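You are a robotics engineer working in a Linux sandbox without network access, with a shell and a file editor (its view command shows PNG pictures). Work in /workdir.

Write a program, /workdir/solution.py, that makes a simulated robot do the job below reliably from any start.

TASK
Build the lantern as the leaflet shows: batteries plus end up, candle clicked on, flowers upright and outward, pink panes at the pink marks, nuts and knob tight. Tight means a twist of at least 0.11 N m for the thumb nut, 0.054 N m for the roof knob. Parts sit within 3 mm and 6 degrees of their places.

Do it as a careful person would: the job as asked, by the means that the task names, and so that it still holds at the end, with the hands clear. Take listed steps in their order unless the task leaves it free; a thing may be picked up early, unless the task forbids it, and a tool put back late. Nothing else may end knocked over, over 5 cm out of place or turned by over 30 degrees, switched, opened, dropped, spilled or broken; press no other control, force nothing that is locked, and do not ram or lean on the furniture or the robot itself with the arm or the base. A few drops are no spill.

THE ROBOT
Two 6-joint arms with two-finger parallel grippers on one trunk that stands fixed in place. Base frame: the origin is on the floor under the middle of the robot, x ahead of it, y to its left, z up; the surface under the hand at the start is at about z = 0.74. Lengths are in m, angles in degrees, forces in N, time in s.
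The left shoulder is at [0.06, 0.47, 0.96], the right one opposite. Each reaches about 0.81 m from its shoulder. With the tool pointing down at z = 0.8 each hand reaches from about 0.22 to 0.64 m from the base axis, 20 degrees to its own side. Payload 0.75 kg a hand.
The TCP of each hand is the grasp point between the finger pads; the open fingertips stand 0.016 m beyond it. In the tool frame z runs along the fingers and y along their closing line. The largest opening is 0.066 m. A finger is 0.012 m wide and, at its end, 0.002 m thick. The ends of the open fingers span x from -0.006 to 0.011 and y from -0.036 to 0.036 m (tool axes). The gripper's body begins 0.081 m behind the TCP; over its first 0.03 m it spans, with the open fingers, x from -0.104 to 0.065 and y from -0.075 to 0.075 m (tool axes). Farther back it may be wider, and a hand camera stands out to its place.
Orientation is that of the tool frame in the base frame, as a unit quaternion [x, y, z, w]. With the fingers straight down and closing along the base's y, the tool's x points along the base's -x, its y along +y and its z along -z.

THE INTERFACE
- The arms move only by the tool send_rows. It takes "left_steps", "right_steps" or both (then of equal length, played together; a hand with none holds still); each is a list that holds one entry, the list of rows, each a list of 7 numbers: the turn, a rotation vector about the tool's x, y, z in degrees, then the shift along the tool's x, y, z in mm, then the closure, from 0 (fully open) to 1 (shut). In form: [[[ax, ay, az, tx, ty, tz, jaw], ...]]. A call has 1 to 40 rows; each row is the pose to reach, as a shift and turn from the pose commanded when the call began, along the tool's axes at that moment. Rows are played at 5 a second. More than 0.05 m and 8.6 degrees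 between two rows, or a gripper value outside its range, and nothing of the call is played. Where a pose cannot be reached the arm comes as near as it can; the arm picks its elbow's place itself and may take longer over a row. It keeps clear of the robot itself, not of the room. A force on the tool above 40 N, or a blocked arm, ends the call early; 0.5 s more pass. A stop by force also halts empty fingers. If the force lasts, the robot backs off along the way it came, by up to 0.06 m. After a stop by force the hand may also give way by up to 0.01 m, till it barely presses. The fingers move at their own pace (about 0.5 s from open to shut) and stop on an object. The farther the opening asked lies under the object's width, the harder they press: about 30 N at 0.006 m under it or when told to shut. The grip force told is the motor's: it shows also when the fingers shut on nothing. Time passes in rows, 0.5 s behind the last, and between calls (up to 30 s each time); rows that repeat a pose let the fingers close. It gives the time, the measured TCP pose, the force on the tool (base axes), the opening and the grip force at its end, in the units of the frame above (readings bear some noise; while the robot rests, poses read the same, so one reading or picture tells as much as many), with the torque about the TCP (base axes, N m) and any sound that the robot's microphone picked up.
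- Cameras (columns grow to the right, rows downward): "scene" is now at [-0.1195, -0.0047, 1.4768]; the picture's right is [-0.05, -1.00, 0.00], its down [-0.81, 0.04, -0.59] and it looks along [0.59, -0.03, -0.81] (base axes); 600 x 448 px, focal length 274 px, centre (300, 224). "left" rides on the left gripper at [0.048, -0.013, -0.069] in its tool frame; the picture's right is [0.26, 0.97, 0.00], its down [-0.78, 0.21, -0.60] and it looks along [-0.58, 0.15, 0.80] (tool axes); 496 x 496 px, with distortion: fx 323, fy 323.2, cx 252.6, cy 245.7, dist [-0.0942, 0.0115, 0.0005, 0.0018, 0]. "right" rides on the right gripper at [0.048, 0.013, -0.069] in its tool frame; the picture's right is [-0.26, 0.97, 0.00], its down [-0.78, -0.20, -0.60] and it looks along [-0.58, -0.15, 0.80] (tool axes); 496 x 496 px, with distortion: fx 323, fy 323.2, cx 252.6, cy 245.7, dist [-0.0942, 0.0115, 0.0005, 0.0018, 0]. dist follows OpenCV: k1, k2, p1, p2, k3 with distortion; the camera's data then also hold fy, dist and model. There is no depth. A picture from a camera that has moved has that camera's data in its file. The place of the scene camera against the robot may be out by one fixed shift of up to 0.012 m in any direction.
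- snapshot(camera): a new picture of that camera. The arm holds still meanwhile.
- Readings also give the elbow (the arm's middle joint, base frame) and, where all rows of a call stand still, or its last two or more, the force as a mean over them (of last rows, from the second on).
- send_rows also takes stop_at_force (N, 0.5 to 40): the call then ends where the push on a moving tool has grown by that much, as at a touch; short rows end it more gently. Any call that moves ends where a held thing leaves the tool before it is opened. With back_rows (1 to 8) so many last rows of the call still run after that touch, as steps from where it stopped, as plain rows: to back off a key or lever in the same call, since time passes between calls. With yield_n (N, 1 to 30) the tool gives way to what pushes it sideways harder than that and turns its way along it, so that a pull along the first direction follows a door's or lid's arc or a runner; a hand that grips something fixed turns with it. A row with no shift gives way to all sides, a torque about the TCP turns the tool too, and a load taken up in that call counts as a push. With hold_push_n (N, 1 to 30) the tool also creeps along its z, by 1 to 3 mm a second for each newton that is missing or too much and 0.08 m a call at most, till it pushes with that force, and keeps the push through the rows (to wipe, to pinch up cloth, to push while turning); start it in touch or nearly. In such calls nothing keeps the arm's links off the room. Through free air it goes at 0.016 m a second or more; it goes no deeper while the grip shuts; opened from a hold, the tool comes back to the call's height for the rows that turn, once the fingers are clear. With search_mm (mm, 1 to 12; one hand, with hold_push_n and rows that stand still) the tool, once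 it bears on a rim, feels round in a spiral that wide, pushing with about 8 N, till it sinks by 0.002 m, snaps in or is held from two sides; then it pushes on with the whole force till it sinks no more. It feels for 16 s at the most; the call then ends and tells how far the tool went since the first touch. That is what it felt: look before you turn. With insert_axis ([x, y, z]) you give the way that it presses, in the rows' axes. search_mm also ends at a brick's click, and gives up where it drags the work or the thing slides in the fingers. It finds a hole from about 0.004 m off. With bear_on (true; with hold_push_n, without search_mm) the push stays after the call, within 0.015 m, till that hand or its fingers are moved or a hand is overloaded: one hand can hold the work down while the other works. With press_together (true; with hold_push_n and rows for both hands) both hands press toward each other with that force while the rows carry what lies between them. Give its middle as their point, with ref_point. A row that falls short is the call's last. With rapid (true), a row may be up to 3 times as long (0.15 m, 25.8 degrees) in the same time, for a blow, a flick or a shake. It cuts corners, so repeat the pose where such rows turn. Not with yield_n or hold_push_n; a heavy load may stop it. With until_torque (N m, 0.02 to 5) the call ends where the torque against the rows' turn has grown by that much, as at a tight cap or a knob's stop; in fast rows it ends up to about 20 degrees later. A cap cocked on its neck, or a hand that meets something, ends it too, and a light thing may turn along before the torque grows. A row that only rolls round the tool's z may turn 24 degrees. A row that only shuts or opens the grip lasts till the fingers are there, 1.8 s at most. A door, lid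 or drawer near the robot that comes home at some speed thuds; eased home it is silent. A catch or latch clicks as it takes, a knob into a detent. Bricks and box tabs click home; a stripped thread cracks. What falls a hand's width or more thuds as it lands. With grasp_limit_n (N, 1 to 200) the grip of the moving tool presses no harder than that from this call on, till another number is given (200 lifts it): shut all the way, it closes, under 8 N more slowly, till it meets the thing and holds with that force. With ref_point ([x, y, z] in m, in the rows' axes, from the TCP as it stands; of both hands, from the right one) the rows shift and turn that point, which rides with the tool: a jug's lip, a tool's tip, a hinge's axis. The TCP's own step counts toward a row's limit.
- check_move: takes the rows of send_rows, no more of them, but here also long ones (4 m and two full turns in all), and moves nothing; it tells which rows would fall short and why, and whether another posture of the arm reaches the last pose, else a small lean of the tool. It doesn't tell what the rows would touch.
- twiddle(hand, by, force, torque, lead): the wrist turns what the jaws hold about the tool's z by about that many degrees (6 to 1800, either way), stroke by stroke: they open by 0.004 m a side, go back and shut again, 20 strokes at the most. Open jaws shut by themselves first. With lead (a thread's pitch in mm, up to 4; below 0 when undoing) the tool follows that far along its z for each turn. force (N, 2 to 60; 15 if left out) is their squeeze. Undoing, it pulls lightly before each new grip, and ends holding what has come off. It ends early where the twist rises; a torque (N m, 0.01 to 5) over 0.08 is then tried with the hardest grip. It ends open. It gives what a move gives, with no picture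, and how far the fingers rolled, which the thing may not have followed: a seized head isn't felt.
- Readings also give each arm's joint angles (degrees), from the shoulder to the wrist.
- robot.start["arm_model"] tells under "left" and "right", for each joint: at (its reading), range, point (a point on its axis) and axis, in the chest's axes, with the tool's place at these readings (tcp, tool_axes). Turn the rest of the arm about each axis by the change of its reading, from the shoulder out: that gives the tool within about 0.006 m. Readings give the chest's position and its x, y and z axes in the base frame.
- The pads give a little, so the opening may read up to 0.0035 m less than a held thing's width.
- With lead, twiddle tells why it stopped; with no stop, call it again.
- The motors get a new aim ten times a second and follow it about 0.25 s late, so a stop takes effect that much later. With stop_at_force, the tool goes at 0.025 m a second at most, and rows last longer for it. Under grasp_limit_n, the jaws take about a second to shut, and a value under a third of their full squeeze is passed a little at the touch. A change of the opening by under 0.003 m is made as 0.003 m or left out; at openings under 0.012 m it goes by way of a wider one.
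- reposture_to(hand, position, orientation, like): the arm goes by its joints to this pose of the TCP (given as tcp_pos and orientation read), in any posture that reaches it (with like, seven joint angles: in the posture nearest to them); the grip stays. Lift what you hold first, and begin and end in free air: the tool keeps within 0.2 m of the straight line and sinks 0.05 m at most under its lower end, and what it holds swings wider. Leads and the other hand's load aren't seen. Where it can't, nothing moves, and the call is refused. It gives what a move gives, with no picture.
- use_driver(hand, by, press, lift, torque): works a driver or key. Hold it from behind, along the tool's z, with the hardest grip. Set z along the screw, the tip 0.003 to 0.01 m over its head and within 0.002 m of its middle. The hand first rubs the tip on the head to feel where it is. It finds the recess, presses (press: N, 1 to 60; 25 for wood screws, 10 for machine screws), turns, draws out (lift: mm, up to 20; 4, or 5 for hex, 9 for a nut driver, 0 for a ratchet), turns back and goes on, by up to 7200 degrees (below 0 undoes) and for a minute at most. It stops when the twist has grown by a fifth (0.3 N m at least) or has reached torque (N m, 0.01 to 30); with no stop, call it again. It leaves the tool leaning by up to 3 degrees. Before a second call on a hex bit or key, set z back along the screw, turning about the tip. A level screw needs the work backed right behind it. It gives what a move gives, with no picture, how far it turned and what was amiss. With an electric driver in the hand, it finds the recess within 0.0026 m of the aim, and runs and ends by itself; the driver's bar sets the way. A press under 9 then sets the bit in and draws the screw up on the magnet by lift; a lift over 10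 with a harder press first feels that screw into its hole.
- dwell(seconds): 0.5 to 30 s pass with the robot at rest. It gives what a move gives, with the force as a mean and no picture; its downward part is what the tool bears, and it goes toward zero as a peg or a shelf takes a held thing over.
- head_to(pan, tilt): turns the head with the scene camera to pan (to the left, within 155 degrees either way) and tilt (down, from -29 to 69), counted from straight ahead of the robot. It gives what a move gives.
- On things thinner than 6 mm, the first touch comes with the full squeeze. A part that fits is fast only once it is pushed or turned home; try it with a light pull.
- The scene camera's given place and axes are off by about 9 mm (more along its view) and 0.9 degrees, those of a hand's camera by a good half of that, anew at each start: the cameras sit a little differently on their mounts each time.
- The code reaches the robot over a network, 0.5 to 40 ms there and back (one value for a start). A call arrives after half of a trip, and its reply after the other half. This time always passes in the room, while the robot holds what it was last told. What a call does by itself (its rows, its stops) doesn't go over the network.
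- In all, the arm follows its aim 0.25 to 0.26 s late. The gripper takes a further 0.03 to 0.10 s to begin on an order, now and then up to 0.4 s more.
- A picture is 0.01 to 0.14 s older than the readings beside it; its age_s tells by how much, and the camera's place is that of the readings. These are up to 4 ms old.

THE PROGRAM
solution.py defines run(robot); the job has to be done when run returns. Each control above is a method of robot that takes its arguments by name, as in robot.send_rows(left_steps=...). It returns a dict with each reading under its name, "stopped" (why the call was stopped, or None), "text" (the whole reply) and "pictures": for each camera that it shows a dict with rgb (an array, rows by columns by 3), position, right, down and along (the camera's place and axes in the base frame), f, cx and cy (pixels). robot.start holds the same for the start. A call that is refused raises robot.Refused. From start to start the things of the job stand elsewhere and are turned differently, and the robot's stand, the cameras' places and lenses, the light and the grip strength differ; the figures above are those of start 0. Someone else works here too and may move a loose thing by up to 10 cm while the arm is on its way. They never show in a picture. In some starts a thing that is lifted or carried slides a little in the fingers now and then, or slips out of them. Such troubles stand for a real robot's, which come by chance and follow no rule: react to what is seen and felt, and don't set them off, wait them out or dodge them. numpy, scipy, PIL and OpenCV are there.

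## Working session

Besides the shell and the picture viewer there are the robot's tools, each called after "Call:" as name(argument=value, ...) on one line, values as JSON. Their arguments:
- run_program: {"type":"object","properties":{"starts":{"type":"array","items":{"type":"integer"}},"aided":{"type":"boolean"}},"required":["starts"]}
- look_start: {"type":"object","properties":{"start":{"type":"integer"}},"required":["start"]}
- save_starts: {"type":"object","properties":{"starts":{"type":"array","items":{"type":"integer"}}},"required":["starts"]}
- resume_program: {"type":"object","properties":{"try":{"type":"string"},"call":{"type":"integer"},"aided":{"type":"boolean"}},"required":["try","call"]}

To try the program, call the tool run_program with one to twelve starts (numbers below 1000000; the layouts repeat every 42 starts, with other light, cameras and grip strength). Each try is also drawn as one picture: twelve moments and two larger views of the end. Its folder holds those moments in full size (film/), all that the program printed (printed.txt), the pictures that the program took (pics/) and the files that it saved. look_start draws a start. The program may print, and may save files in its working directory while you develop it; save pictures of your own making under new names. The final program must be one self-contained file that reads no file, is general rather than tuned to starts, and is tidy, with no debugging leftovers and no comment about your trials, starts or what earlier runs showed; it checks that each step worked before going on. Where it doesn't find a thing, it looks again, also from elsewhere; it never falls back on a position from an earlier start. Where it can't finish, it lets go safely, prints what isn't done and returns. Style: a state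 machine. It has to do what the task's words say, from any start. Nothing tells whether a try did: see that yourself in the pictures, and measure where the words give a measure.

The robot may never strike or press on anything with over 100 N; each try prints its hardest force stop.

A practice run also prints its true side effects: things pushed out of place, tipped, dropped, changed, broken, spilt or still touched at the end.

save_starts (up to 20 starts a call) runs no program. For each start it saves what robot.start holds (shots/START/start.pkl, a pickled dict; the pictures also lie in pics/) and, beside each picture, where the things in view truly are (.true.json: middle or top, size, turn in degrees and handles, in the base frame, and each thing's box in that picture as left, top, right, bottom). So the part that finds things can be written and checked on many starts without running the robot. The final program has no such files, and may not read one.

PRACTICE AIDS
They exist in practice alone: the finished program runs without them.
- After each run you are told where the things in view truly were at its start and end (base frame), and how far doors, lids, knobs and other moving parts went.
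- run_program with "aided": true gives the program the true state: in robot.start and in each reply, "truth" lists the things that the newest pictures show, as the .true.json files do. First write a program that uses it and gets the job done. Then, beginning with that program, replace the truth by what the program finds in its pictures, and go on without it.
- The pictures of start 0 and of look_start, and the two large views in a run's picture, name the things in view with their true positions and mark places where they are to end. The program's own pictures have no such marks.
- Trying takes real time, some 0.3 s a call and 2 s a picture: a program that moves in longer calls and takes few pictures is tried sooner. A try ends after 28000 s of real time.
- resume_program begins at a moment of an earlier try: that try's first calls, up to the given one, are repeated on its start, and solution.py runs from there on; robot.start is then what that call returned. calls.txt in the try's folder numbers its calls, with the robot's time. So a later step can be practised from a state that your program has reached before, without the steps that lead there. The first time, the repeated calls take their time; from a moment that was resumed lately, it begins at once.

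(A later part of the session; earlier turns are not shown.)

```bash
cd /workdir/src; cat s60_plan.py
```

```text
from s58_find import *


# ---------------------------------------------------------------- choosing grips

NEVER = 1e3
HOVER = 12.0


class Stance:
    """How an arm holds a part at one place: the poses, and the way in and out for the open hand."""

    def __init__(self, arm, part_pose, tool, width, opening, way, cost):
        self.arm, self.part_pose, self.tool, self.width = arm, part_pose, tool, width
        self.opening, self.way, self.cost = opening, way, cost


class Stroke:
    """A grip on a round part and the angles about the upright between which the arm can swing it, clockwise."""

    def __init__(self, arm, grip, width, first, angle, cost):
        self.arm, self.grip, self.width, self.first, self.angle, self.cost = arm, grip, width, first, angle, cost

    def tools(self, centre, start=0.0, end=1.0, sink=0.0):
        """The tool's poses, about 7.5 degrees apart, along a share of the stroke."""
        share = np.linspace(0, 1, int(abs(end - start) * self.angle / (7.4 * DEG)) + 2)
        angles = self.first - (start + (end - start) * share) * self.angle
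        return pose(centre - sink * share[:, None] * UP, rot_z(angles)) @ self.grip

    def postures(self, *way):
        return self.arm.cal.joints(self.tools(*way))


def reach_cost(q):
    room = joint_room(q)
    return np.where(room > 0, 5 * np.exp(-np.maximum(room, 0) / (3 * DEG)) + np.exp(-np.maximum(room, 0) / (12 * DEG)), NEVER)


def gap_cost(gap, least):
    return np.where(gap > least, 3 * np.exp(-np.maximum(gap - least, 0) / 4), NEVER)


class Planner:
    """Finds a chain of grips that brings a part to its place, by hand-overs or set-downs if need be."""

    def __init__(self, cell):
        self.cell = cell

    def stances(self, arm, part, places, tools, widths, rise, play, askew=False):
        """For each grip the best stance with the part at one of the places, or None.

        The hand must be able to rise by rise with the part, and to come and go opened by play; its tips may brush the ground.
        If the places are askew, the part lies as it was seen until the fingers turn it.
        """
        things = [(thing[0], shifted(thing[1], -2 * UP)) if thing is self.cell.ground else thing for thing in self.cell.things([part])]
        around, itself = things + [(part.shape, part.pose)] * askew, [(part.shape, np.eye(4))]
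        best = [None] * len(tools)
        for width in np.unique(widths):
            g, v = combinations(np.flatnonzero(widths == width), range(len(places)))
            T = places[v] @ tools[g]
            heights = np.linspace(0, rise, int(rise / 30) + 2)
            cost = np.max([reach_cost(arm.cal.joints(shifted(T, h * UP))) for h in (0, rise)], 0)
            g, v, T, cost = (a[cost < NEVER] for a in (g, v, T, cost))
            opening = min(WIDEST, width + play)
            hand, gap = gripper_shape(arm.hand, opening), np.full(len(T), 14.0)
            gap = np.minimum(gap, clearance(FOREARM_SHAPE, arm.cal.forearm(arm.cal.joints(T)), things, 22.0) - 8) if len(T) else gap
            for shape, h in [(hand, 0)] + [(gripper_shape(arm.hand, width), h) for h in heights[1:]]:
                k = np.flatnonzero(gap > 0)
                if len(k):
                    gap[k] = np.minimum(gap[k], clearance(shape, shifted(T[k], h * UP), things if h else around, 14.0) + (h > 0))
            g, v, T, cost, gap = (a[gap > 0] for a in (g, v, T, cost, gap))
            if not len(T):
                continue
            upward = unit(UP - T[:, 2, 1:2] * T[:, :3, 1])
            for way in (-T[:, :3, 2], unit(upward - T[:, :3, 2]), upward):
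                free = gap
                for d in (12, 25, 45):
                    free = np.minimum(free, clearance(hand, shifted(T, d * way), around, 14.0) + 0.05 * d)
                free = np.where(clearance(hand, inverse(places[v]) @ shifted(T, 45 * way), itself, 8.0) < 2, -1, free)
                total = np.maximum(cost, reach_cost(arm.cal.joints(shifted(T, 45 * way)))) + gap_cost(free, 0.5) + 1.5 * askew
                for k in np.flatnonzero(total < NEVER):
                    if best[g[k]] is None or total[k] < best[g[k]].cost - 0.05:
                        best[g[k]] = Stance(arm, places[v[k]], T[k], width, opening, way[k], total[k])
        return best

    def ranked(self, part, places, rise, play, askew=False):
        """(arm, number of the grip, stance) for all grips that serve at one of the places, best first."""
        kind, found = part.kind, []
        for arm in self.cell.arms:
            for g, stance in enumerate(self.stances(arm, part, places, kind.tools, kind.widths, rise, play, askew)):
                if stance:
                    stance.cost += kind.costs[g] / 2
                    found.append((arm, g, stance))
        return sorted(found, key=lambda entry: entry[2].cost)

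    def takes(self, part, lift=30.0):
        """The ranked grips on a part where it lies; failing easy ones, also those that turn or tip a light part into line."""
        kind = part.kind
        found = self.ranked(part, kind.variants(part.pose), lift, 14)
        if kind in (BATTERY, HOLDER, NUT, KNOB) and not (found and found[0][2].cost < 4):
            if kind is HOLDER or abs(part.pose[2, 2]) < 0.5:
                places = [kind.variants(pose(part.middle, rot_z(a * DEG)) @ pose(-part.middle) @ part.pose) for a in (-24, -12, 12, 24)]
            else:
                pinch = np.median(apply(kind.tools, PAD)[:, 0], axis=0) if kind is not BATTERY else np.array([0, 0, 25 + 17 * part.pose[2, 2]])
                places = [kind.variants(part.pose) @ pose(pinch, rot_x(a * DEG)) @ pose(-pinch) for a in (-12, 12)]
            found += self.ranked(part, np.vstack(places), lift, 20, True)
        return sorted(found, key=lambda entry: entry[2].cost)

    def effort(self, part):
        """The cost of the easiest grip on a part where it lies."""
        return min([stance.cost for _, _, stance in self.takes(part)[:1]] + [30])

    def meeting(self, part, giver, held, width, taker, g):
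        """Where and how the taker can get grip g on a part that the giver holds by the tool pose held."""
        kind = part.kind
        wanted = kind.variants(np.eye(4)) @ kind.tools[g]
        opening = min(WIDEST, kind.widths[g] + 16)
        mine, theirs = gripper_shape(giver.hand, min(WIDEST, width + 12)), gripper_shape(taker.hand, opening)
        giving = [(gripper_shape(giver.hand, width), held), (mine, held), (mine, held @ pose((0, 0, -15)))]
        gap = np.min([clearance(gripper_shape(taker.hand, kind.widths[g]), wanted, giving, 12.0)]
                     + [clearance(theirs, wanted @ pose((0, 0, -d)), giving[:1], 12.0) for d in (0, 10, 25)], 0)
        best = None, NEVER
        for k in np.argsort(-gap, kind="stable")[:6]:
            if gap[k] < 3:
                break
            heading, pitch, roll, x, y = combinations(np.arange(-100, 101, 20) * DEG, np.arange(10, 111, 20) * DEG,
                                                      np.arange(0, 360, 30) * DEG, (400, 470), (-120, 0, 120))
            toward = -1 if giver.hand == "left" else 1
            T = inverse(self.cell.kit) @ pose(np.c_[x, y, 1060 + 0 * x], aimed(toward * 70 * DEG + heading, pitch, roll))
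            place = T @ inverse(held)
            q_giver, q_taker = giver.cal.joints(T), taker.cal.joints(place @ wanted[k])
            cost = (gap_cost(gap[k], 3) + reach_cost(q_giver) + reach_cost(q_taker) + 0.5 * (1 - place[:, 2, 2])
                    + reach_cost(taker.cal.joints(place @ wanted[k] @ pose((0, 0, -50))))
                    + reach_cost(giver.cal.joints(T @ pose((0, 0, -50)))))
            for n in np.argsort(cost)[:8]:
                if cost[n] < best[1] and self.cell.elbow_room(giver, q_giver[n], q_taker[n])[0] > 15:
                    things = self.cell.things([part])
                    if min(clearance(shape, at, things)[0] for shape, at in
                           ((mine, T[n]), (theirs, place[n] @ wanted[k]), (part.shape, place[n]))) > 22:
                        tool = place[n] @ wanted[k]
                        best = (q_giver[n], Stance(taker, place[n], tool, kind.widths[g], opening, -tool[:3, 2], cost[n])), cost[n]
        return best

    def free_spots(self, part):
        """Poses in which the part can stand on the mat with the most room around it."""
        x, y = combinations(np.arange(MAT[0] + 30, MAT[1] - 20, 15), np.arange(MAT[2] + 40, MAT[3] - 30, 15))
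        spots = pose(np.c_[x, y, 0 * x])
        things = [thing for thing in self.cell.things([part]) if thing is not self.cell.ground]
        merit = clearance(part.shape, spots, things, 45.0) - 0.04 * np.abs(y + self.cell.kit[1, 3])
        chosen = []
        while len(chosen) < 5 and merit.max() > -5:
            chosen.append(spots[merit.argmax()])
            merit[length(spots[:, :3, 3] - chosen[-1][:3, 3]) < 60] = -9
        return chosen

    def put_away(self, arm):
        """A stance that rests the held part in its stand or on a free place, upright if the grip allows."""
        part = arm.held
        things = [(p.shape, p.pose) for p in self.cell.parts if p is not part and p.pose is not None]
        stands = [p.pose for p in racked_parts() if p.kind is part.kind and clearance(part.shape, p.pose, things)[0] > 5]
        lying = [spot @ pose((0, 0, -(part.shape.skin @ R[2]).min()), rot_z(yaw) @ R) for R in part.kind.rests
                 for spot in self.free_spots(part)[:3] for yaw in np.arange(8) * np.pi / 4]
        for T in stands + lying:
            stance = self.stances(arm, part, part.kind.variants(T), inverse(arm.grip)[None], np.array([arm.width]), 30, 10)[0]
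            if stance:
                return stance
        raise Trouble(f"found no place to put the {part.kind.name} down")

    def strokes(self, arm, part, centre):
        """For each grip from above, the widest turn that the arm can give a round part at centre; best first."""
        kind, n, step, found = part.kind, 48, 7.5 * DEG, []
        things = self.cell.things([part])
        for tool, width in zip(kind.tools, kind.widths):
            pitch = angle_between(tool[:3, 2], -UP)
            T = pose(centre, rot_z(np.arange(n) * step)) @ tool
            q = arm.cal.joints(T)
            room = np.minimum(joint_room(q), joint_room(arm.cal.joints(shifted(T, 14 * UP))))
            k = np.flatnonzero(room > 3 * DEG)
            if pitch > 65 * DEG or not len(k):
                continue
            free = np.zeros(n, bool)
            free[k] = np.minimum(clearance(gripper_shape(arm.hand, width + 11), T[k], things, 5.0) + 8,
                                 clearance(FOREARM_SHAPE, arm.cal.forearm(q[k]), things, 12.0)) > 9
            joined = free & np.roll(free, -1) & (np.abs(q - np.roll(q, -1, 0)).max(1) < 20 * DEG)
            runs = [next((m for m in range(20) if not joined[(first + m) % n]), 20) for first in range(n)]
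            first = max(range(n), key=lambda i: (runs[i], room[np.arange(i, i + runs[i] + 1) % n].min()))
            if runs[first] > 4:
                found.append(Stroke(arm, tool, width, (first + runs[first]) * step, runs[first] * step, 20 / runs[first] + 0.5 * pitch))
        return sorted(found, key=lambda stroke: stroke.cost)

    def first_step(self, part, goal, lift):
        """The next move of the cheapest chain for a part: (name of the state, what it needs)."""
        kind = part.kind
        ends = self.ranked(part, goal.places, goal.rise, goal.play)
        for _, _, stance in ends:
            stance.cost += goal.doubt(stance)
        ends.sort(key=lambda end: end[2].cost)
        holder = self.cell.holder(part)
        if holder:
            held = inverse(holder.grip)
            direct = self.stances(holder, part, goal.places, held[None], np.array([holder.width]), goal.rise, goal.play)[0]
            if direct:
                direct.cost += goal.doubt(direct)
            begins = [(holder, held, holder.width, 0.0, direct, None)]
        else:
            direct = {(arm, g): stance for arm, g, stance in ends}
            begins = [(arm, kind.tools[g], kind.widths[g], stance.cost, direct.get((arm, g)), stance)
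                      for arm, g, stance in self.takes(part, lift)]
        best = min([(cost + end.cost, ("place", end), pick) for _, _, _, cost, end, pick in begins if end],
                   key=lambda chain: chain[0], default=(NEVER, None, None))
        for extra, step in ((4, self.by_hand_over), (5, self.by_set_down), (9, self.by_two_hand_overs)):
            if best[0] > extra + (4 if holder else 1) and begins and ends:
                chains = [(cost + extra, *rest) for cost, *rest in step(part, begins, ends, best[0] - extra)]
                best = min([best] + chains, key=lambda chain: chain[0])
        if best[1] is None:
            raise Trouble(f"found no way to bring the {kind.name} to its place")
        self.chain = best
        return best[1] if holder else ("pick", best[2])

    def by_hand_over(self, part, begins, ends, bound):
        pairs = [(begin[3] + end[2].cost, begin, end) for begin in begins for end in ends if begin[0] is not end[0]]
        pairs.sort(key=lambda pair: pair[0] - 0.02 * min(60, length(apply(pair[1][1], PAD) - apply(part.kind.tools[pair[2][1]], PAD)))
                   - angle_between(pair[1][1][:3, 2], part.kind.tools[pair[2][1]][:3, 2]) / 2)
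        found = 0
        for cost, (giver, held, width, _, _, pick), (taker, g, _) in pairs[:300]:
            if cost < bound and found < 6:
                meeting, more = self.meeting(part, giver, held, width, taker, g)
                if meeting:
                    found += 1
                    yield cost + more, ("hand_over", meeting), pick

    def by_two_hand_overs(self, part, begins, ends, bound):
        kind = part.kind
        for giver, held, width, cost, _, pick in begins[:3]:
            taker = giver.partner
            for g in np.argsort(kind.tools[:, :3, 2] @ held[:3, 2] - 0.01 * length(kind.tools[:, :3, 3] - held[:3, 3]))[:40:4]:
                meeting, more = self.meeting(part, giver, held, width, taker, g)
                if meeting:
                    onward = self.by_hand_over(part, [(taker, kind.tools[g], kind.widths[g], cost + more, None, None)], ends, bound)
                    for total, _, _ in itertools.islice(onward, 1):
                        yield total, ("hand_over", meeting), pick
                        return

    def by_set_down(self, part, begins, ends, bound):
        kind = part.kind
        if kind in (POST, BATTERY, FRAME, *PANES):
            return
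        for spot in self.free_spots(part):
            places, onward, there = kind.variants(spot), NEVER, []
            for arm in self.cell.arms:
                grips = [(g, end) for owner, g, end in ends if owner is arm][:12]
                mine = [begin for begin in begins if begin[0] is arm][:12]
                if grips:
                    index = [g for g, _ in grips]
                    again = self.stances(arm, part, places, kind.tools[index], kind.widths[index], 30, 14)
                    onward = min([onward] + [stance.cost + end.cost for stance, (_, end) in zip(again, grips) if stance])
                if mine:
                    there += zip(mine, self.stances(arm, part, places, *(np.array([begin[n] for begin in mine]) for n in (1, 2)), 30, 10))
            for begin, stance in there:
                if stance and onward < bound:
                    yield begin[3] + stance.cost + onward, ("set_down", stance), begin[5]


class Goal:
    """Where a part belongs, against a part built in before it.

    It meets the mouth of its seat depth above that pose, and is let go drop above it with the fingers opened by play.
    """

    def __init__(self, kind, parent, relative, depth, drop=0.0, play=8.0, hover=HOVER):
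        self.kind, self.parent, self.relative = kind, parent, relative
        self.depth, self.drop, self.play, self.rise = depth, drop, play, depth - drop + hover
        self.failed = []

    def doubt(self, stance):
        """The extra cost of a stance that is much like those in which the part would not go in."""
        return sum(4 * np.exp(-(length(offset(stance.tool, tool)[3:]) / (15 * DEG)) ** 2) for tool in self.failed)

    @property
    def pose(self):
        T = self.parent.pose @ self.relative
        return pose(T[:3, 3], turn_onto(T[:3, 2], UP) @ T[:3, :3])

    @property
    def places(self):
        return self.kind.variants(shifted(self.pose, self.drop * UP))
```

```bash
cd /workdir/src; cat s70_skills.py
```

```text
from s60_plan import *


# ---------------------------------------------------------------- handling parts

def swept(arm, opening, tools):
    """The room that an arm needs along some poses of its tool, as things."""
    forearms = arm.cal.forearm(arm.cal.joints(np.array(tools)[::2]))
    return [(gripper_shape(arm.hand, opening), T) for T in tools] + [(FOREARM_SHAPE, T) for T in forearms]


class Skills:
    """Picking, passing on and putting down parts, each checked by the readings and the cameras."""

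    def __init__(self, cell, eyes, planner):
        self.cell, self.eyes, self.planner = cell, eyes, planner

    def approach(self, stance, tool):
        """Brings the open hand from where it waits round the part."""
        arm, near = stance.arm, shifted(tool, 14 * stance.way)
        arm.way_out = stance.opening, 45 * stance.way
        if arm.glide(near, 6.0, free=True):
            raise Trouble("the hand was stopped on its way to a part")
        tool_aim = shifted(tool, arm.settle(near, PAD, 1.5, 3.0, 2) * 0.5)
        arm.glide(tool_aim, 3.0)
        for _ in range(3):
            miss = arm.miss(tool, PAD)
            if length(miss) < 2:
                break
            tool_aim = shifted(tool_aim, -0.7 * np.clip(miss, -4, 4))
            arm.glide(tool_aim, 3.0, rest=0)
        note("  approach miss", arm.miss(tool, PAD))

    def grasp(self, part, stance, T):
        """Shuts the hand on a part that is at T."""
        arm = stance.arm
        arm.shut()
        note("  gap", arm.gap, "of", stance.width)
        if not -5 < arm.gap - stance.width < 2 or arm.gap < 0.3:
            raise Trouble(f"missed the {part.kind.name}")
        grip, nominal = inverse(arm.tool) @ T, inverse(stance.tool) @ stance.part_pose
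        pinch = apply(inverse(nominal), PAD)
        R = turn_onto(grip[:3, :3] @ nominal[1, :3], np.array([0, 1.0, 0])) @ grip[:3, :3]
        arm.held, arm.width, arm.grip = part, stance.width, pose(apply(grip, pinch) * (1, 0, 1) - R @ pinch, R)
        arm.way_out = stance.opening, 32 * UP

    def withdraw(self, arm):
        """Takes a hand out of a tight place, opened first unless it holds a part."""
        if arm.way_out:
            (opening, shift), arm.way_out = arm.way_out, None
            if not arm.held:
                arm.open_to(opening)
            arm.glide(shifted(arm.cal.tool(arm.aim), shift), 5.5, free=True)

    def feel(self, arm, pictures=()):
        """Finds how the held part sits in the fingers, by the hand's own camera and any other pictures; returns whether it did."""
        pictures = [self.eyes.look(arm), *[p for p in pictures if p]]
        prior = arm.tool @ arm.grip
        J = lever(prior[:3, 3] - apply(arm.tool, PAD)) @ turned(arm.tool[:3, :3])
        best = None
        for slide, swing, keep in ((2, 4, 3), (6, 12, 8)):
            if not best or min([best.share, *best.shares]) < 0.48:
                match = self.eyes.measure(arm.held, pictures, prior, J @ spread((slide, 0.6, slide), (1.5, swing, 1.5)) @ J.T, keep)
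                best = match if not best or match.share > best.share + 0.04 else best
        note("  in hand", best.shares, show(np.linalg.solve(J, offset(best.pose, prior))), "wide" * (best is match and slide > 2), [{k[0]: v and int(100 * v) for k, v in p.shares.items()} for p in pictures], show(offset(self.cell.base.pose, np.eye(4)))[[0, 1, 5]])
        if best.share > 0.35:
            arm.grip = inverse(arm.tool) @ best.pose
        return best.share > 0.35

    def pick(self, part, stance, lift, trusted):
        """Takes a part and lifts it straight up; unless its place is trusted, the hand's camera must see it there first."""
        arm, cell = stance.arm, self.cell
        arm.open_to(stance.opening)
        cell.go(arm, arm.cal.joints(shifted(stance.tool, 45 * stance.way)))
        match = self.eyes.measure(part, [self.eyes.look(arm)], part.pose, spread((1.5, 1.5, 0.5), (1, 1, 1.5)))
        note("  before grasp", match.share, match.count, show(offset(match.pose, part.pose)))
        if match.share < 0.35 and not trusted:
            return False
        moved = match.pose @ inverse(part.pose) if match.share > 0.45 else np.eye(4)
        part.pose = moved @ part.pose
        self.approach(stance, moved @ stance.tool)
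        self.grasp(part, stance, moved @ stance.part_pose)
        arm.way_out = stance.opening, lift * UP
        self.withdraw(arm)
        self.feel(arm)
        return True

    def hand_over(self, part, q, stance):
        cell, taker = self.cell, stance.arm
        giver = taker.partner
        cell.park(taker)
        cell.go(giver, q)
        grip = inverse(stance.part_pose) @ stance.tool
        taker.open_to(stance.opening)
        cell.go(taker, taker.cal.joints(giver.tool @ giver.grip @ grip @ pose((0, 0, -50))))
        self.feel(giver, [self.eyes.look(taker)])
        self.approach(stance, giver.tool @ giver.grip @ grip)
        self.grasp(part, stance, giver.tool @ giver.grip)
        giver.held, giver.way_out, taker.way_out = None, (giver.width + 12, -50 * giver.tool[:3, 2]), None
        self.withdraw(giver)
        self.feel(taker, [self.eyes.look(giver)])

    def set_down(self, stance):
        """Stands the held part on a free place."""
        arm, T = stance.arm, stance.part_pose
        self.cell.go(arm, arm.cal.joints(shifted(stance.tool, 30 * UP)))
        self.feel(arm)
        arm.way_out = stance.opening, 32 * UP
        self.align(arm, T, np.zeros(3), [6])
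        arm.glide(shifted(T, -4 * UP) @ inverse(arm.grip), 2.0)
        self.release(stance).pose = T

    def present(self, goal, stance, above):
        """Brings the held part over its seat and the other camera beside it; returns that camera's picture, or None."""
        cell, arm = self.cell, stance.arm
        top = goal.drop + goal.rise
        cell.go(arm, arm.cal.joints(above(top)))
        mouth = goal.pose[:3, 3] + goal.depth * UP
        rim = apply(shifted(goal.pose, goal.depth * UP), np.vstack([goal.kind.foot, goal.kind.foot + 14 * UP]))
        way = [above(h) for h in np.linspace(top, goal.drop - 4, 4)]
        way.append(shifted(way[-1], 45 * stance.way))
        postures, reserved = arm.cal.joints(np.array(way)), swept(arm, stance.opening, way)
        side = self.eyes.watch(arm.partner, mouth - 0.2 * (mouth[2] - 60) * UP, np.vstack([rim, self.eyes.base_marks()]), 30,
                               [(mouth - arm.cal.camera(arm.q)[:3, 3]) * (1, 1, 0)], [arm.held], reserved=reserved)
        if side and arm.reaches(postures):
            return side
        cell.park(arm.partner)
        return None

    def seek(self, arm, target, point, aside, sunk=3.0, weights=np.diag([1, 1, 0])):
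        """Lowers a point of the held part into the mouth that it has reached at target(0), dragging it over the rim if need be."""
        for drag in range(3):
            arm.glide(shifted(target(aside), -(sunk + 3) * UP) @ inverse(arm.grip), 1.0 if drag else 2.0)
            miss = apply(arm.tool @ arm.grip, point) - apply(target(0 * aside), point)
            note("  entered", miss)
            if miss[2] < -sunk:
                return aside
            miss = weights @ miss
            aside = aside - unit(miss) * (length(miss) + 1.0)
        return None

    def align(self, arm, T, point, heights):
        """Comes down over the pose T by stages, centring a point of the held part; returns the correction needed."""
        aside = np.zeros(3)
        for h in heights:
            tool = shifted(T, h * UP) @ inverse(arm.grip)
            arm.glide(shifted(tool, 0.5 * aside), 3.0, free=not aside.any())
            aside = arm.settle(tool, apply(arm.grip, point), 0.8 if h == heights[-1] else 1.3, 3.0, correction=0.5 * aside) * (1, 1, 0)
            note("  hover miss", arm.miss(tool, apply(arm.grip, point)), aside)
        return aside

    def enter(self, arm, goal, mouth):
        aside = self.align(arm, mouth, np.zeros(3), [4])
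        return self.seek(arm, lambda d: shifted(mouth, d), np.zeros(3), aside, min(3.0, goal.depth / 2, goal.depth - goal.drop)) is not None

    def enter_grooves(self, arm, mouth, side):
        """A pane goes in with one corner first, is pushed to the bottom of that groove, and then gets the other corner in."""
        first, second = np.array([0, -side * 43.5, 0]), np.array([0, side * 43.5, 0])
        normal, along = mouth[:3, 0], side * mouth[:3, 1]
        weights = np.outer(normal, normal) + 0.3 * np.outer(along, along)
        leaning = shifted(mouth @ pose(first, rot_x(side * 6 * DEG)) @ pose(-first), 1.5 * along)
        aside = self.align(arm, leaning, first, [16, 4])
        aside = self.seek(arm, lambda d: shifted(leaning, d), first, aside, 3.0, weights)
        if aside is None:
            return False
        arm.glide(shifted(leaning, aside - 4 * along - 6 * UP) @ inverse(arm.grip), 1.5)
        level = shifted(mouth @ pose(second, rot_x(side * 2 * DEG)) @ pose(-second), aside - 2 * along)

        def swung(d):
            return shifted(level @ pose(first, rot_z(-side * (d @ normal) / 87)) @ pose(-first), (d @ along) * along)

        return self.seek(arm, swung, second, np.zeros(3), 3.0, weights) is not None

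    def enter_thread(self, arm, goal, mouth, cameras):
        """The knob hardly sinks as it catches its thread, but from then on the roof comes along when it is lifted a little."""
        self.enter(arm, goal, mouth)
        arm.relax()
        roof, down, start = goal.parent, arm.cal.tool(arm.aim), arm.tool[2, 3]

        def height():
            return self.eyes.measure(roof, [self.eyes.look(a) for a in cameras], roof.pose, spread((1, 1, 2.5), 1.5)).pose[2, 3]

        before = height()
        for rise in np.arange(2, 12, 1.5):
            if arm.tool[2, 3] - start < 2.2:
                arm.glide(shifted(down, rise * UP), 1.5)
        note("  lift test", arm.tool[2, 3] - start, height() - before)
        caught = height() - before > 1.0
        arm.glide(shifted(down, -3 * UP), 1.5)
        return caught

    def lower(self, arm, above, start, end):
        """Takes the held part down its seat by stages; returns whether it came to the end without sticking."""
        miss = np.zeros(3)
        for h in np.linspace(start, end - 4, int((start - end + 4) / 18) + 2)[1:] if start > end - 4 else ():
            arm.glide(above(h), 5.0)
            miss = arm.miss(above(max(h, end)), arm.grip[:3, 3])
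            note("  down", h, miss)
            if miss[2] > 6:
                return False
        return True

    def place(self, part, goal, stance):
        """Brings the held part into its seat, as deep as the fingers may go."""
        eyes, arm = self.eyes, stance.arm
        variant = inverse(shifted(goal.pose, goal.drop * UP)) @ stance.part_pose

        def above(h):
            return shifted(goal.pose @ variant, h * UP) @ inverse(arm.grip)

        side = self.present(goal, stance, above)
        for attempt in range(4):
            if not self.feel(arm, [side]) and not attempt:
                note("  UNSURE IN HAND")
            arm.way_out = stance.opening, (goal.rise + 6) * UP
            mouth = above(goal.depth) @ arm.grip
            if goal.kind is KNOB:
                entered = self.enter_thread(arm, goal, mouth, [arm.partner, arm] if side else [arm])
            else:
                entered = self.enter_grooves(arm, mouth, (-1) ** attempt) if goal.kind in PANES else self.enter(arm, goal, mouth)
            eyes.disturb(1.0)
            if entered and goal.kind in PANES:
                arm.glide(above(goal.depth - 14), 2.0)
                self.feel(arm, [side and eyes.look(arm.partner)])
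                entered = apply(arm.tool @ arm.grip, goal.kind.foot)[:, 2].max() < mouth[2, 3] - 4
            if entered and self.lower(arm, above, goal.depth - 6, goal.drop):
                break
            arm.glide(above(goal.drop + goal.rise - 2), 4.0)
            arm.way_out = None
            side = side and eyes.look(arm.partner)
        else:
            raise Trouble(f"the {part.kind.name} does not go in")
        eyes.disturb()

    def click(self, arm):
        """Presses the held part straight down, harder and harder, until it is heard to snap home."""
        arm.heard = ""
        point, q = (arm.tool @ arm.grip)[:3, 3], arm.q.copy()
        arm.aim = q
        for force in (8, 14, 20, 25, 30, 35, 40):
            arm.play([q] * 2, strain=arm.strain(point, force))
            note("  press", force, (arm.tool @ arm.grip)[:3, 3] - point, arm.force)
            if "snap" in arm.heard:
                break
        self.eyes.disturb(3.0)
        return "snap" in arm.heard

    def release(self, stance):
        """Lets go of the held part where it is, and returns it."""
        arm, part = stance.arm, stance.arm.held
        arm.relax()
        part.pose, arm.held, arm.way_out = arm.tool @ arm.grip, None, (stance.opening, 45 * stance.way)
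        self.withdraw(arm)
        return part

    def gauge(self, part, goal, arms):
        """Finds a nut or knob on its thread; returns how high it stands over its seat."""
        self.eyes.disturb(1.5)
        pictures = [self.eyes.look(arm) for arm in arms]
        prior = pose(np.r_[goal.pose[:2, 3], part.pose[2, 3]])
        match = self.eyes.measure(part, pictures, prior, spread((1.0, 1.0, 1.5), 1))
        if match.share < 0.3:
            raise Trouble(f"the {part.kind.name} is not to be seen on its thread")
        part.pose = pose(match.pose[:3, 3])
        return part.pose[2, 3] - goal.pose[2, 3]

    def swing(self, arm, postures, press=0.0):
        """Turns the hand through postures, pressing down with a force."""
        if arm.play(postures, strain=arm.strain(apply(arm.tool, PAD), press)):
            raise Trouble("the turning hand was stopped")

    def regrip(self, stroke, centre, start, end, force):
        """Swings the open hand back from one share of the stroke to another and grips with the force."""
        arm = stroke.arm
        arm.open_to(stroke.width + 11)
        self.swing(arm, stroke.postures(centre + 0.5 * UP, start, end))
        if force:
            arm.shut(force)
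            if abs(arm.gap - stroke.width) > 4:
                raise Trouble("the turning hand missed its grip")

    def run_down(self, part, goal, stroke, cameras):
        """Turns a nut or knob with a light grip, stroke by stroke, until it sits on its seat and sinks no more."""
        arm, strokes = stroke.arm, int(np.ceil(250 * DEG / stroke.angle))
        heights = [self.gauge(part, goal, cameras)]
        while len(heights) < 3 or heights[-3] - heights[-1] > 0.45:
            home = -self.cell.base.pose[:3, 3]
            for _ in range(strokes):
                self.regrip(stroke, part.pose[:3, 3], 1, 0, 12)
                self.swing(arm, stroke.postures(part.pose[:3, 3] + 0.5 * UP + 0.1 * home / max(1, length(home) / 8), 0, 1, 1.5))
            arm.open_to(stroke.width + 11)
            heights.append(self.gauge(part, goal, cameras))
            note("  height", heights[-1], part.pose[:2, 3] - goal.pose[:2, 3], show(offset(self.cell.base.pose, np.eye(4)))[[0, 1, 5]])
        if heights[-1] > 1.5:
            raise Trouble(f"the {part.kind.name} does not run down its thread")

    def twists(self, stroke, centre, shares, press=0.0):
        """Turns on step by step; returns the twist after each, as the mean of what the last joint and the whole arm feel."""
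        arm, found = stroke.arm, []
        for start, end in zip(shares, shares[1:]):
            if not found or found[-1] < 0.4:
                self.swing(arm, stroke.postures(centre, start, end)[1:], press)
                about_axis = arm.torque + np.cross(arm.tool[:3, 3] - centre, arm.force) / 1000
                found.append((arm.torque @ arm.tool[:3, 2] / arm.tool[2, 2] + about_axis[2]) / 2)
        if press:
            self.swing(arm, [arm.aim])
        return np.array(found), shares[len(found)]

    def tighten(self, part, goal, stroke, cameras):
        """Turns with the hardest grip, in small steps, until the twist has been well over what is needed.

        The roof lies loose in the frame, so the knob is pressed down to keep the roof from turning along.
        """
        needed, press = (0.054, 13.0) if part.kind is KNOB else (0.11, 0.0)
        arm, best = stroke.arm, 0.0
        shares = 0.5 + np.arange(-5, 6) * min(0.1, 4.4 * DEG / stroke.angle)
        self.regrip(stroke, part.pose[:3, 3], 1, shares[0], 0)
        idle, share = self.twists(stroke, part.pose[:3, 3], shares[::2])
        for n in range(6):
            self.regrip(stroke, part.pose[:3, 3], share, shares[0], 200)
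            twists, share = self.twists(stroke, part.pose[:3, 3], shares, press)
            twists = np.r_[0, twists - np.median(idle)]
            best = max(best, np.minimum(twists[1:], twists[:-1]).max())
            arm.open_to(stroke.width + 11)
            height = self.gauge(part, goal, cameras)
            note("  twist", twists, "idle", idle, "height", height, show(offset(self.cell.base.pose, np.eye(4)))[[0, 1, 5]])
            if n and best > needed + 0.05:
                break
        if best < needed or height > 1.5:
            raise Trouble(f"the {part.kind.name} does not get tight")

    def screw(self, part, goal):
        """Runs a nut or knob down its thread and tightens it, while the other hand's camera watches."""
        cell = self.cell
        strokes = [stroke for arm in cell.arms for stroke in self.planner.strokes(arm, part, goal.pose[:3, 3])[:1]]
        if not strokes:
            raise Trouble(f"found no way to turn the {part.kind.name}")
        stroke = min(strokes, key=lambda stroke: stroke.cost)
        arm, centre = stroke.arm, part.pose[:3, 3]
        note("  stroke", arm.hand, stroke.first / DEG, stroke.angle / DEG, angle_between(stroke.grip[:3, 2], -UP) / DEG)
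        tool = stroke.tools(centre)[-1]
        arm.open_to(stroke.width + 11)
        cell.go(arm, arm.cal.joints(shifted(tool, 14 * UP - 12 * tool[:3, 2])))
        marks = np.vstack([apply(part.pose, ring(0, 0, 6, 11, 8)), self.eyes.base_marks()])
        side = self.eyes.watch(arm.partner, centre - 30 * UP, marks, 15, seen_through=[part], reserved=swept(arm, 40, stroke.tools(centre)[::2]))
        if not side or not arm.reaches(stroke.postures(centre, 1, 0)):
            cell.park(arm.partner)
            side = None
        cameras = [arm.partner, arm] if side else [arm]
        self.gauge(part, goal, cameras)
        arm.way_out = stroke.width + 11, 26 * UP
        arm.glide(stroke.tools(part.pose[:3, 3])[-1], 3.0, free=True)
        self.run_down(part, goal, stroke, cameras)
        self.tighten(part, goal, stroke, cameras)
        self.withdraw(arm)
```

```bash
cd /workdir/src; cat s80_job.py s57_eyes.py
```

```text
from s70_skills import *


# ---------------------------------------------------------------- the job, as a state machine

def leaflet_steps(cell):
    """The goals in the leaflet's order; of like parts, those farthest from the robot come first."""
    base, (holder,), (frame,), (roof,) = cell.base, cell.loose(HOLDER), cell.loose(FRAME), cell.loose(ROOF)
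    sides = [pose(R=rot_z(k * np.pi / 2)) @ pose((-50, 0, DECK)) for k in range(4)]
    return ([Goal(HOLDER, base, pose((0, 0, POCKET)), 6)]
            + [Goal(BATTERY, holder, pose((0, y, 9.4)), 36.4, drop=24) for y in (-BORE, BORE)]
            + [Goal(CANDLE, holder, pose((0, 0, 9.3)), 36.5, hover=26)]
            + [Goal(POST, base, pose((x, y, POCKET)), ROD_TOP - POCKET) for x, y in RODS]
            + [Goal(PANES[k % 2], base, sides[k], 114, drop=12, hover=28) for k in (2, 1, 3, 0)]
            + [Goal(FRAME, base, pose((0, 0, POCKET + 120)), 17)]
            + [Goal(NUT, base, pose((x, y, POCKET + 126)), 11.2, drop=7, play=11) for x, y in RODS]
            + [Goal(ROOF, frame, pose((0, 0, 0.4)), 5.6)]
            + [Goal(KNOB, roof, pose((0, 0, 46.4)), 7.6, drop=6.4, play=11)])


class Builder:
    """Each state is a method that does one step, checks it, and returns the next state; a Trouble leads to recover."""

    def __init__(self, robot):
        self.cell = Cell(robot)
        self.eyes, self.planner = Eyes(self.cell), Planner(self.cell)
        self.finder, self.skills = Finder(self.cell, self.eyes), Skills(self.cell, self.eyes, self.planner)
        self.goals = leaflet_steps(self.cell)
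        self.part = self.move = self.last_seen = None
        self.pictures, self.passed_over = [], []
        self.troubles = self.regrips = 0
        self.ready = self.trusted = False

    def run(self, state):
        while state:
            note(f"[{self.cell.robot.n}]", state.__name__, self.part.kind.name if self.part else "")
            try:
                state = state()
            except Exception as trouble:
                if not isinstance(trouble, Trouble): import traceback; traceback.print_exc(file=sys.stdout)
                self.troubles += 1
                print(f"Trouble: {trouble}")
                state = None if state == self.give_up else self.recover if self.troubles < 10 else self.give_up
        print("Not done: " + ", ".join(goal.kind.name for goal in self.goals) if self.goals else "The lantern is built.")

    @property
    def goal(self):
        return self.goals[0]

    def locate_kit(self):
        """With the arms out of the way, the scene camera shows where the kit and the leaflet are."""
        cell = self.cell
        for arm in cell.arms:
            arm.repose(cell.rest_posture(arm))
        for pan, tilt in ((0, 48), (-12, 55), (12, 42), (0, 62)):
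            cell.arms[0].call("head_to", pan=pan, tilt=tilt)
            picture = cell.snapshot("scene")
            kit, found = find_kit(picture)
            if found:
                cell.lay_out(kit, find_leaflet(picture))
                return self.calibrate
        print("The kit is not to be seen.")
        return self.give_up

    def calibrate(self):
        """Each hand's camera looks at the base from several sides, which tells where that arm truly is."""
        cell, eyes, target = self.cell, self.eyes, np.array([-30, 0, 30.0])
        cell.expect_anything(True)
        for arm in cell.arms:
            cell.park(arm.partner)
            lines = []
            for elevation in (70, 50, 40, 60, 75, 45, 65):
                picture = eyes.looks[arm.hand] < 3 and eyes.watch(arm, target, eyes.base_marks(), elevation, lines[-2:], distances=(280, 320))
                if picture:
                    note("  cal", arm.hand, {k: v and int(100 * v) for k, v in picture.shares.items()})
                    lines.append(target - picture.camera[:3, 3])
                    self.pictures += [picture.cut()] if eyes.looks[arm.hand] else []
            if eyes.looks[arm.hand] < 3:
                raise Trouble(f"the {arm.hand} camera does not make out the base")
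        self.ready = True
        return self.search

    def search(self):
        """Looks for all parts whose place is unknown."""
        cell = self.cell
        self.finish()
        cell.expect_anything(True)
        self.finder.search(cell.lost(), self.last_seen, self.pictures)
        cell.expect_anything(False)
        self.pictures, self.last_seen = [], None
        return self.choose

    def choose(self):
        """Picks out the part for the next goal: the easiest to take, unless that one has given trouble."""
        if not self.goals:
            return self.finish
        parts = [part for part in self.cell.loose(self.goal.kind) if part.pose is not None]
        if not parts:
            raise Trouble(f"found no {self.goal.kind.name}")
        self.part = min(parts, key=lambda part: 4 * self.passed_over.count(part) + self.planner.effort(part)) if parts[1:] else parts[0]
        return self.inspect

    def inspect(self):
        before = self.part.middle
        pictures = self.finder.inspect(self.part)
        if self.part.pose is None:
            self.pictures, self.last_seen = pictures, before
            raise Trouble(f"the {self.part.kind.name} is not where it was")
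        self.trusted = self.trusted and length(self.part.middle - before) < 2.5
        return self.plan

    def plan(self):
        self.regrips += 1
        if self.regrips > 12:
            self.regrips = 0
            raise Trouble(f"gets no fit grip on the {self.part.kind.name}")
        name, self.move = self.planner.first_step(self.part, self.goal, self.lift())
        note("  chain", self.planner.chain[0], self.planner.chain[1][0], self.move.arm.hand if name != "hand_over" else "")
        return getattr(self, name)

    def lift(self):
        """How far the part has to rise to be free; one that is stuck in its seat has farther to go."""
        away = self.part.pose[:3, 3] - self.goal.pose[:3, 3]
        return max(30.0, self.goal.depth + 10 - away[2]) if length(away[:2]) < 10 else 30.0

    def pick(self):
        self.trusted = not self.skills.pick(self.part, self.move, self.lift() + 2, self.trusted)
        return self.inspect if self.trusted else self.plan

    def hand_over(self):
        self.skills.hand_over(self.part, *self.move)
        return self.plan

    def set_down(self):
        self.skills.set_down(self.move)
        return self.inspect

    def place(self):
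        self.goal.failed.append(self.move.tool)
        self.skills.place(self.part, self.goal, self.move)
        if self.part.kind is CANDLE and not self.skills.click(self.move.arm):
            raise Trouble("the candle does not click on")
        self.skills.release(self.move)
        return self.verify

    def verify(self):
        """Checks that the part is in its seat, or on its thread."""
        part, goal = self.part, self.goal
        threaded = part.kind in (NUT, KNOB)
        part.pose = self.finder.check_seat(part, goal.pose, 6.0 * threaded)
        if part.pose is None:
            self.last_seen = goal.pose[:3, 3]
            raise Trouble(f"the {part.kind.name} is not in its place")
        miss = offset(part.pose, goal.pose)
        note("  seated", show(miss), "base", show(offset(self.cell.base.pose, np.eye(4)))[[0, 1, 5]])
        if length(miss[:2]) > 2.6 or miss[2] > (8.5 if threaded else 2.6) or length(miss[3:]) > (12 if threaded else 5) * DEG:
            raise Trouble(f"the {part.kind.name} is not seated")
        part.built = True
        return self.screw if threaded else self.advance

    def screw(self):
        self.skills.screw(self.part, self.goal)
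        return self.advance

    def advance(self):
        self.goals.pop(0)
        self.part, self.passed_over, self.troubles, self.regrips = None, [], 0, 0
        return self.choose

    def recover(self):
        """Frees the hands, and goes on from what they hold and what is known."""
        cell, part, fell_in = self.cell, self.part, False
        for arm in cell.arms:
            if arm.held and arm.empty:
                self.last_seen = apply(arm.tool @ arm.grip, part.kind.middle)
                fell_in = length((self.last_seen - self.goal.pose[:3, 3])[:2]) < 25
                arm.held = part.pose = None
            if arm.way_out:
                arm.relax()
                self.skills.withdraw(arm)
        if not self.ready:
            return self.calibrate if len(cell.fixed) > 2 else self.locate_kit
        if cell.holder(part):
            self.skills.feel(cell.holder(part))
            return self.plan
        if part and part.built:
            part.built = False
            return self.verify
        self.passed_over.append(part)
        return self.verify if fell_in else self.search if self.last_seen is not None or not self.known() else self.choose

    def known(self):
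        return any(part.pose is not None for part in self.cell.loose(self.goal.kind))

    def give_up(self):
        """Puts down what is held, and clears the hands."""
        for arm in self.cell.arms:
            if arm.held and arm.empty:
                arm.held = None
            self.skills.withdraw(arm)
            if arm.held:
                self.skills.set_down(self.planner.put_away(arm))
        return self.finish

    def finish(self):
        for arm in self.cell.arms:
            self.cell.park(arm)


def run(robot):
    builder = Builder(robot)
    builder.run(builder.locate_kit)
from s55_cell import *


# ---------------------------------------------------------------- looking with the hands' cameras

class Eyes:
    """Takes pictures, and by them keeps both arms' calibration and the base's place up to date (a Kalman filter)."""

    def __init__(self, cell):
        self.cell = cell
        self.cov = np.diag(np.r_[Calibration.DOUBT, Calibration.DOUBT, 3, 3, 1.5 * DEG] ** 2)
        self.looks = dict.fromkeys(HANDS, 0)
        self.mats = dict.fromkeys(HANDS, np.array([125.0, 135, 145]))

    def columns(self, arm):
        return slice(0, 18) if arm.hand == "left" else slice(18, 36)

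    def disturb(self, shift=2.0):
        """The base lies loose on the mat, and may have been moved."""
        self.cov[36:, 36:] += np.diag([shift, shift, 0.5 * shift * DEG]) ** 2

    def update(self, H, S, found, info):
        """Takes in a fit whose prior S came from the unknowns by H; without info only the estimate moves."""
        gain = self.cov @ H.T @ np.linalg.inv(S)
        x = gain @ found
        if info is not None:
            self.cov = self.cov - gain @ (S - np.linalg.inv(np.linalg.inv(S) + info)) @ gain.T
            self.cov = (self.cov + self.cov.T) / 2
        for arm in self.cell.arms:
            arm.cal.adjust(x[self.columns(arm)])
        centre = self.cell.base.pose[:3, 3]
        move = pose(centre + np.r_[x[36:38], 0], rot_z(x[38])) @ pose(-centre)
        for part in self.cell.parts:
            if part.built:
                part.pose = move @ part.pose

    def see_fingers(self, arm, picture):
        """The fingers' edges tell where the camera sits on the tool."""
        H = np.zeros((6, 39))
        H[:, self.columns(arm)][:, 12:] = -lever(-arm.cal.mount[:3, 3])
        S = H @ self.cov @ H.T + spread(0.3, 0.02)
        match = Fit([(picture, arm.cal.mount, [])], [(finger_edges(arm.gap), np.eye(4))]).solve(np.eye(4), S)
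        if match.share > 0.55:
            self.update(H, S, offset(match.pose, np.eye(4)), match.info)

    def match_group(self, arm, picture, group, on_base, cov, noise):
        """Fits a group of things in the camera's frame; returns the match, and H and S for an update."""
        cell, C = self.cell, arm.cal.camera(arm.q)
        back = inverse(C)
        H = np.zeros((6, 39))
        H[:, self.columns(arm)] = -arm.cal.slopes(arm.q)
        if on_base:
            H[:, 36:] = lever(C[:3, 3] - cell.base.pose[:3, 3])[:, [0, 1, 5]]
        H = turned(back[:3, :3]) @ H
        S = H @ cov @ H.T + spread(0.35 * noise, 0.09 * noise)
        others = [t for t in cell.things() if t is not cell.ground and all(t[1] is not T for _, T in group)]
        others += [t for a in cell.arms for t in cell.burden(a)]
        fit = Fit([(picture, np.eye(4), [(s, back @ T) for s, T in others])], [(s, back @ T) for s, T in group])
        return fit.solve(np.eye(4), S, 12 if np.trace(S[:3, :3]) > 100 else 3), H, S

    def see_landmark(self, arm, picture, landmark, doubt=0.0, least=0.42):
        """Fits "base", "racks" or the whole "kit", with a doubt added to that of the unknowns.

        Returns the share of edges found, or None if too few are in sight; from a share of least on, the fit is taken in.
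        """
        cell, cov = self.cell, self.cov + doubt
        for rough in (True, False):
            group = {"racks": [cell.racks], "base": [(p.shape, p.pose) for p in cell.parts if p.built and p.kind in (BASE, FRAME)],
                     "kit": [cell.racks] + [(p.shape, p.pose) for p in cell.parts if p.pose is not None and not cell.holder(p)]}[landmark]
            match, H, S = self.match_group(arm, picture, group, landmark == "base", cov, 5.0 if landmark == "kit" else 1.0)
            if match.count < (60 if np.trace(S[:3, :3]) < 100 else 200):
                return None
            if match.share < least:
                return match.share
            found, seen = offset(match.pose, np.eye(4)), match.pose @ inverse(arm.cal.camera(arm.q)) @ group[0][1]
            rough = rough and length(found[3:]) > DEG
            self.cov = cov
            self.update(H, S, found, None if rough else match.info)
            if not rough:
                picture.camera = (cell.base.pose if landmark == "base" else group[0][1]) @ inverse(seen)
                return match.share

    def look(self, arm, picture=None):
        """Takes a picture with an arm's camera and finds where it was taken from."""
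        cell = self.cell
        picture = picture or cell.snapshot(arm.hand)
        if not arm.held and self.looks[arm.hand] < 5:
            self.see_fingers(arm, picture)
        columns = np.arange(39)[self.columns(arm)]
        self.cov[columns[6:12], columns[6:12]] += (0.008 * DEG) ** 2
        picture.camera = arm.cal.camera(arm.q)
        picture.hands = [t for a in cell.arms for t in cell.burden(a, cell.parts)]
        shares = picture.shares
        if self.looks[arm.hand] < 3:
            shares["kit"] = self.see_landmark(arm, picture, "kit")
        if self.looks[arm.hand] or (shares["kit"] or 0) > 0.42:
            shares.update((landmark, self.see_landmark(arm, picture, landmark)) for landmark in ("racks", "base"))
        for shift in (8.0, 40.0):
            if (shares.get("base") or 1) < 0.42:
                doubt = np.diag(np.r_[np.zeros(36), shift, shift, 0.25 * shift * DEG] ** 2)
                share = self.see_landmark(arm, picture, "base", doubt, 0.55) or 0
                shares["base"] = share if share > 0.55 else shares["base"]
        self.looks[arm.hand] += int((shares.get("base") or 0) > 0.5)
        picture.mat = self.see_mat(arm, picture)
        return picture

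    def see_mat(self, arm, picture):
        """The colour of the bare mat, in this picture if it shows enough of it."""
        x, y = combinations(np.arange(MAT[0] + 15, MAT[1] - 10, 20), np.arange(MAT[2] + 15, MAT[3] - 10, 20))
        points = np.c_[x, y, 0 * x + 1]
        points = points[picture.shows(points, self.cell.things() + [t for arm in self.cell.arms for t in self.cell.burden(arm)], -0.5)]
        if len(points) > 40:
            self.mats[arm.hand] = np.median(picture.colours(points), axis=0)
        return self.mats[arm.hand]

    def viewpoints(self, arm, target, points, distances, elevation, avoid, seen_through, reserved):
        """Free postures from which the camera, aimed at the target, sees most points, not along the lines to avoid."""
        cell = self.cell
        heading, dip, roll, distance = combinations(np.arange(0, 360, 20) * DEG, np.arange(10, 90, 12) * DEG,
                                                    np.arange(0, 360, 30) * DEG, distances)
        R = aimed(heading, np.pi / 2 - dip, roll)
        sight = R[..., 2]
        cameras = pose(target - distance[:, None] * sight, R @ rot_x(-14 * DEG))
        q = arm.cal.joints(cameras @ inverse(arm.cal.mount))
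        cost = 2.5 * np.abs(dip - elevation * DEG) + 0.25 * np.abs(q - arm.aim).sum(1) + 0.002 * distance
        for line in avoid:
            cost += 3 * np.abs(sight @ unit(line)) ** 2
        order = np.flatnonzero(joint_room(q) > 3 * DEG)
        order = order[np.argsort(cost[order])]
        things, found = cell.things(seen_through) + cell.burden(arm.partner, seen_through), []
        for batch in np.array_split(order, len(order) // 40 + 1):
            if not len(batch) or len(found) > 100 or (len(found) > 5 and cost[batch[0]] > min(found)[0]):
                break
            for k in batch[cell.room(arm, q[batch], 22.0, reserved) >= 22]:
                eye, Q = cameras[k, :3, 3], apply(inverse(cameras[k]), points)
                hidden = np.abs(Q[:, :2]).max(1) > 0.75 * Q[:, 2]
                for shape, T in things + [(arm.shape, arm.cal.tool(q[k])), (FOREARM_SHAPE, arm.cal.forearm(q[k]))]:
                    hidden |= shape.hides(apply(inverse(T), eye), apply(inverse(T), points - 2 * sight[k]))
                found.append((cost[k] + 8 * hidden.mean(), k))
        return [q[k] for _, k in sorted(found)]

    def watch(self, arm, target, points, elevation=30, avoid=(), seen_through=(), distances=(160, 210, 270), reserved=()):
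        """Takes a picture of the points from a good place, or returns None."""
        arm.open_to(WIDEST)
        postures = self.viewpoints(arm, np.asarray(target, float), np.asarray(points, float), distances, elevation, avoid, seen_through, reserved)
        for q in postures[:2] + postures[2:20:4]:
            if self.cell.try_going(arm, q):
                return self.look(arm)
        return None

    def base_marks(self):
        return apply(self.cell.base.pose, np.vstack([square(0, 0, DECK + 1, 150, 150), ring(0, 0, DECK + 1, 70, 4)]))

    def measure(self, part, pictures, prior, cov, keep=3):
        """Fits a part's pose to pictures."""
        others = [thing for thing in self.cell.things([part]) if thing is not self.cell.ground]
        slack = 0.3, 1 / length(np.ptp(part.shape.skin, axis=0))
        return Fit([(p, p.camera, others + p.hands) for p in pictures], [(part.shape, np.eye(4))], slack).solve(prior, cov, keep)
```

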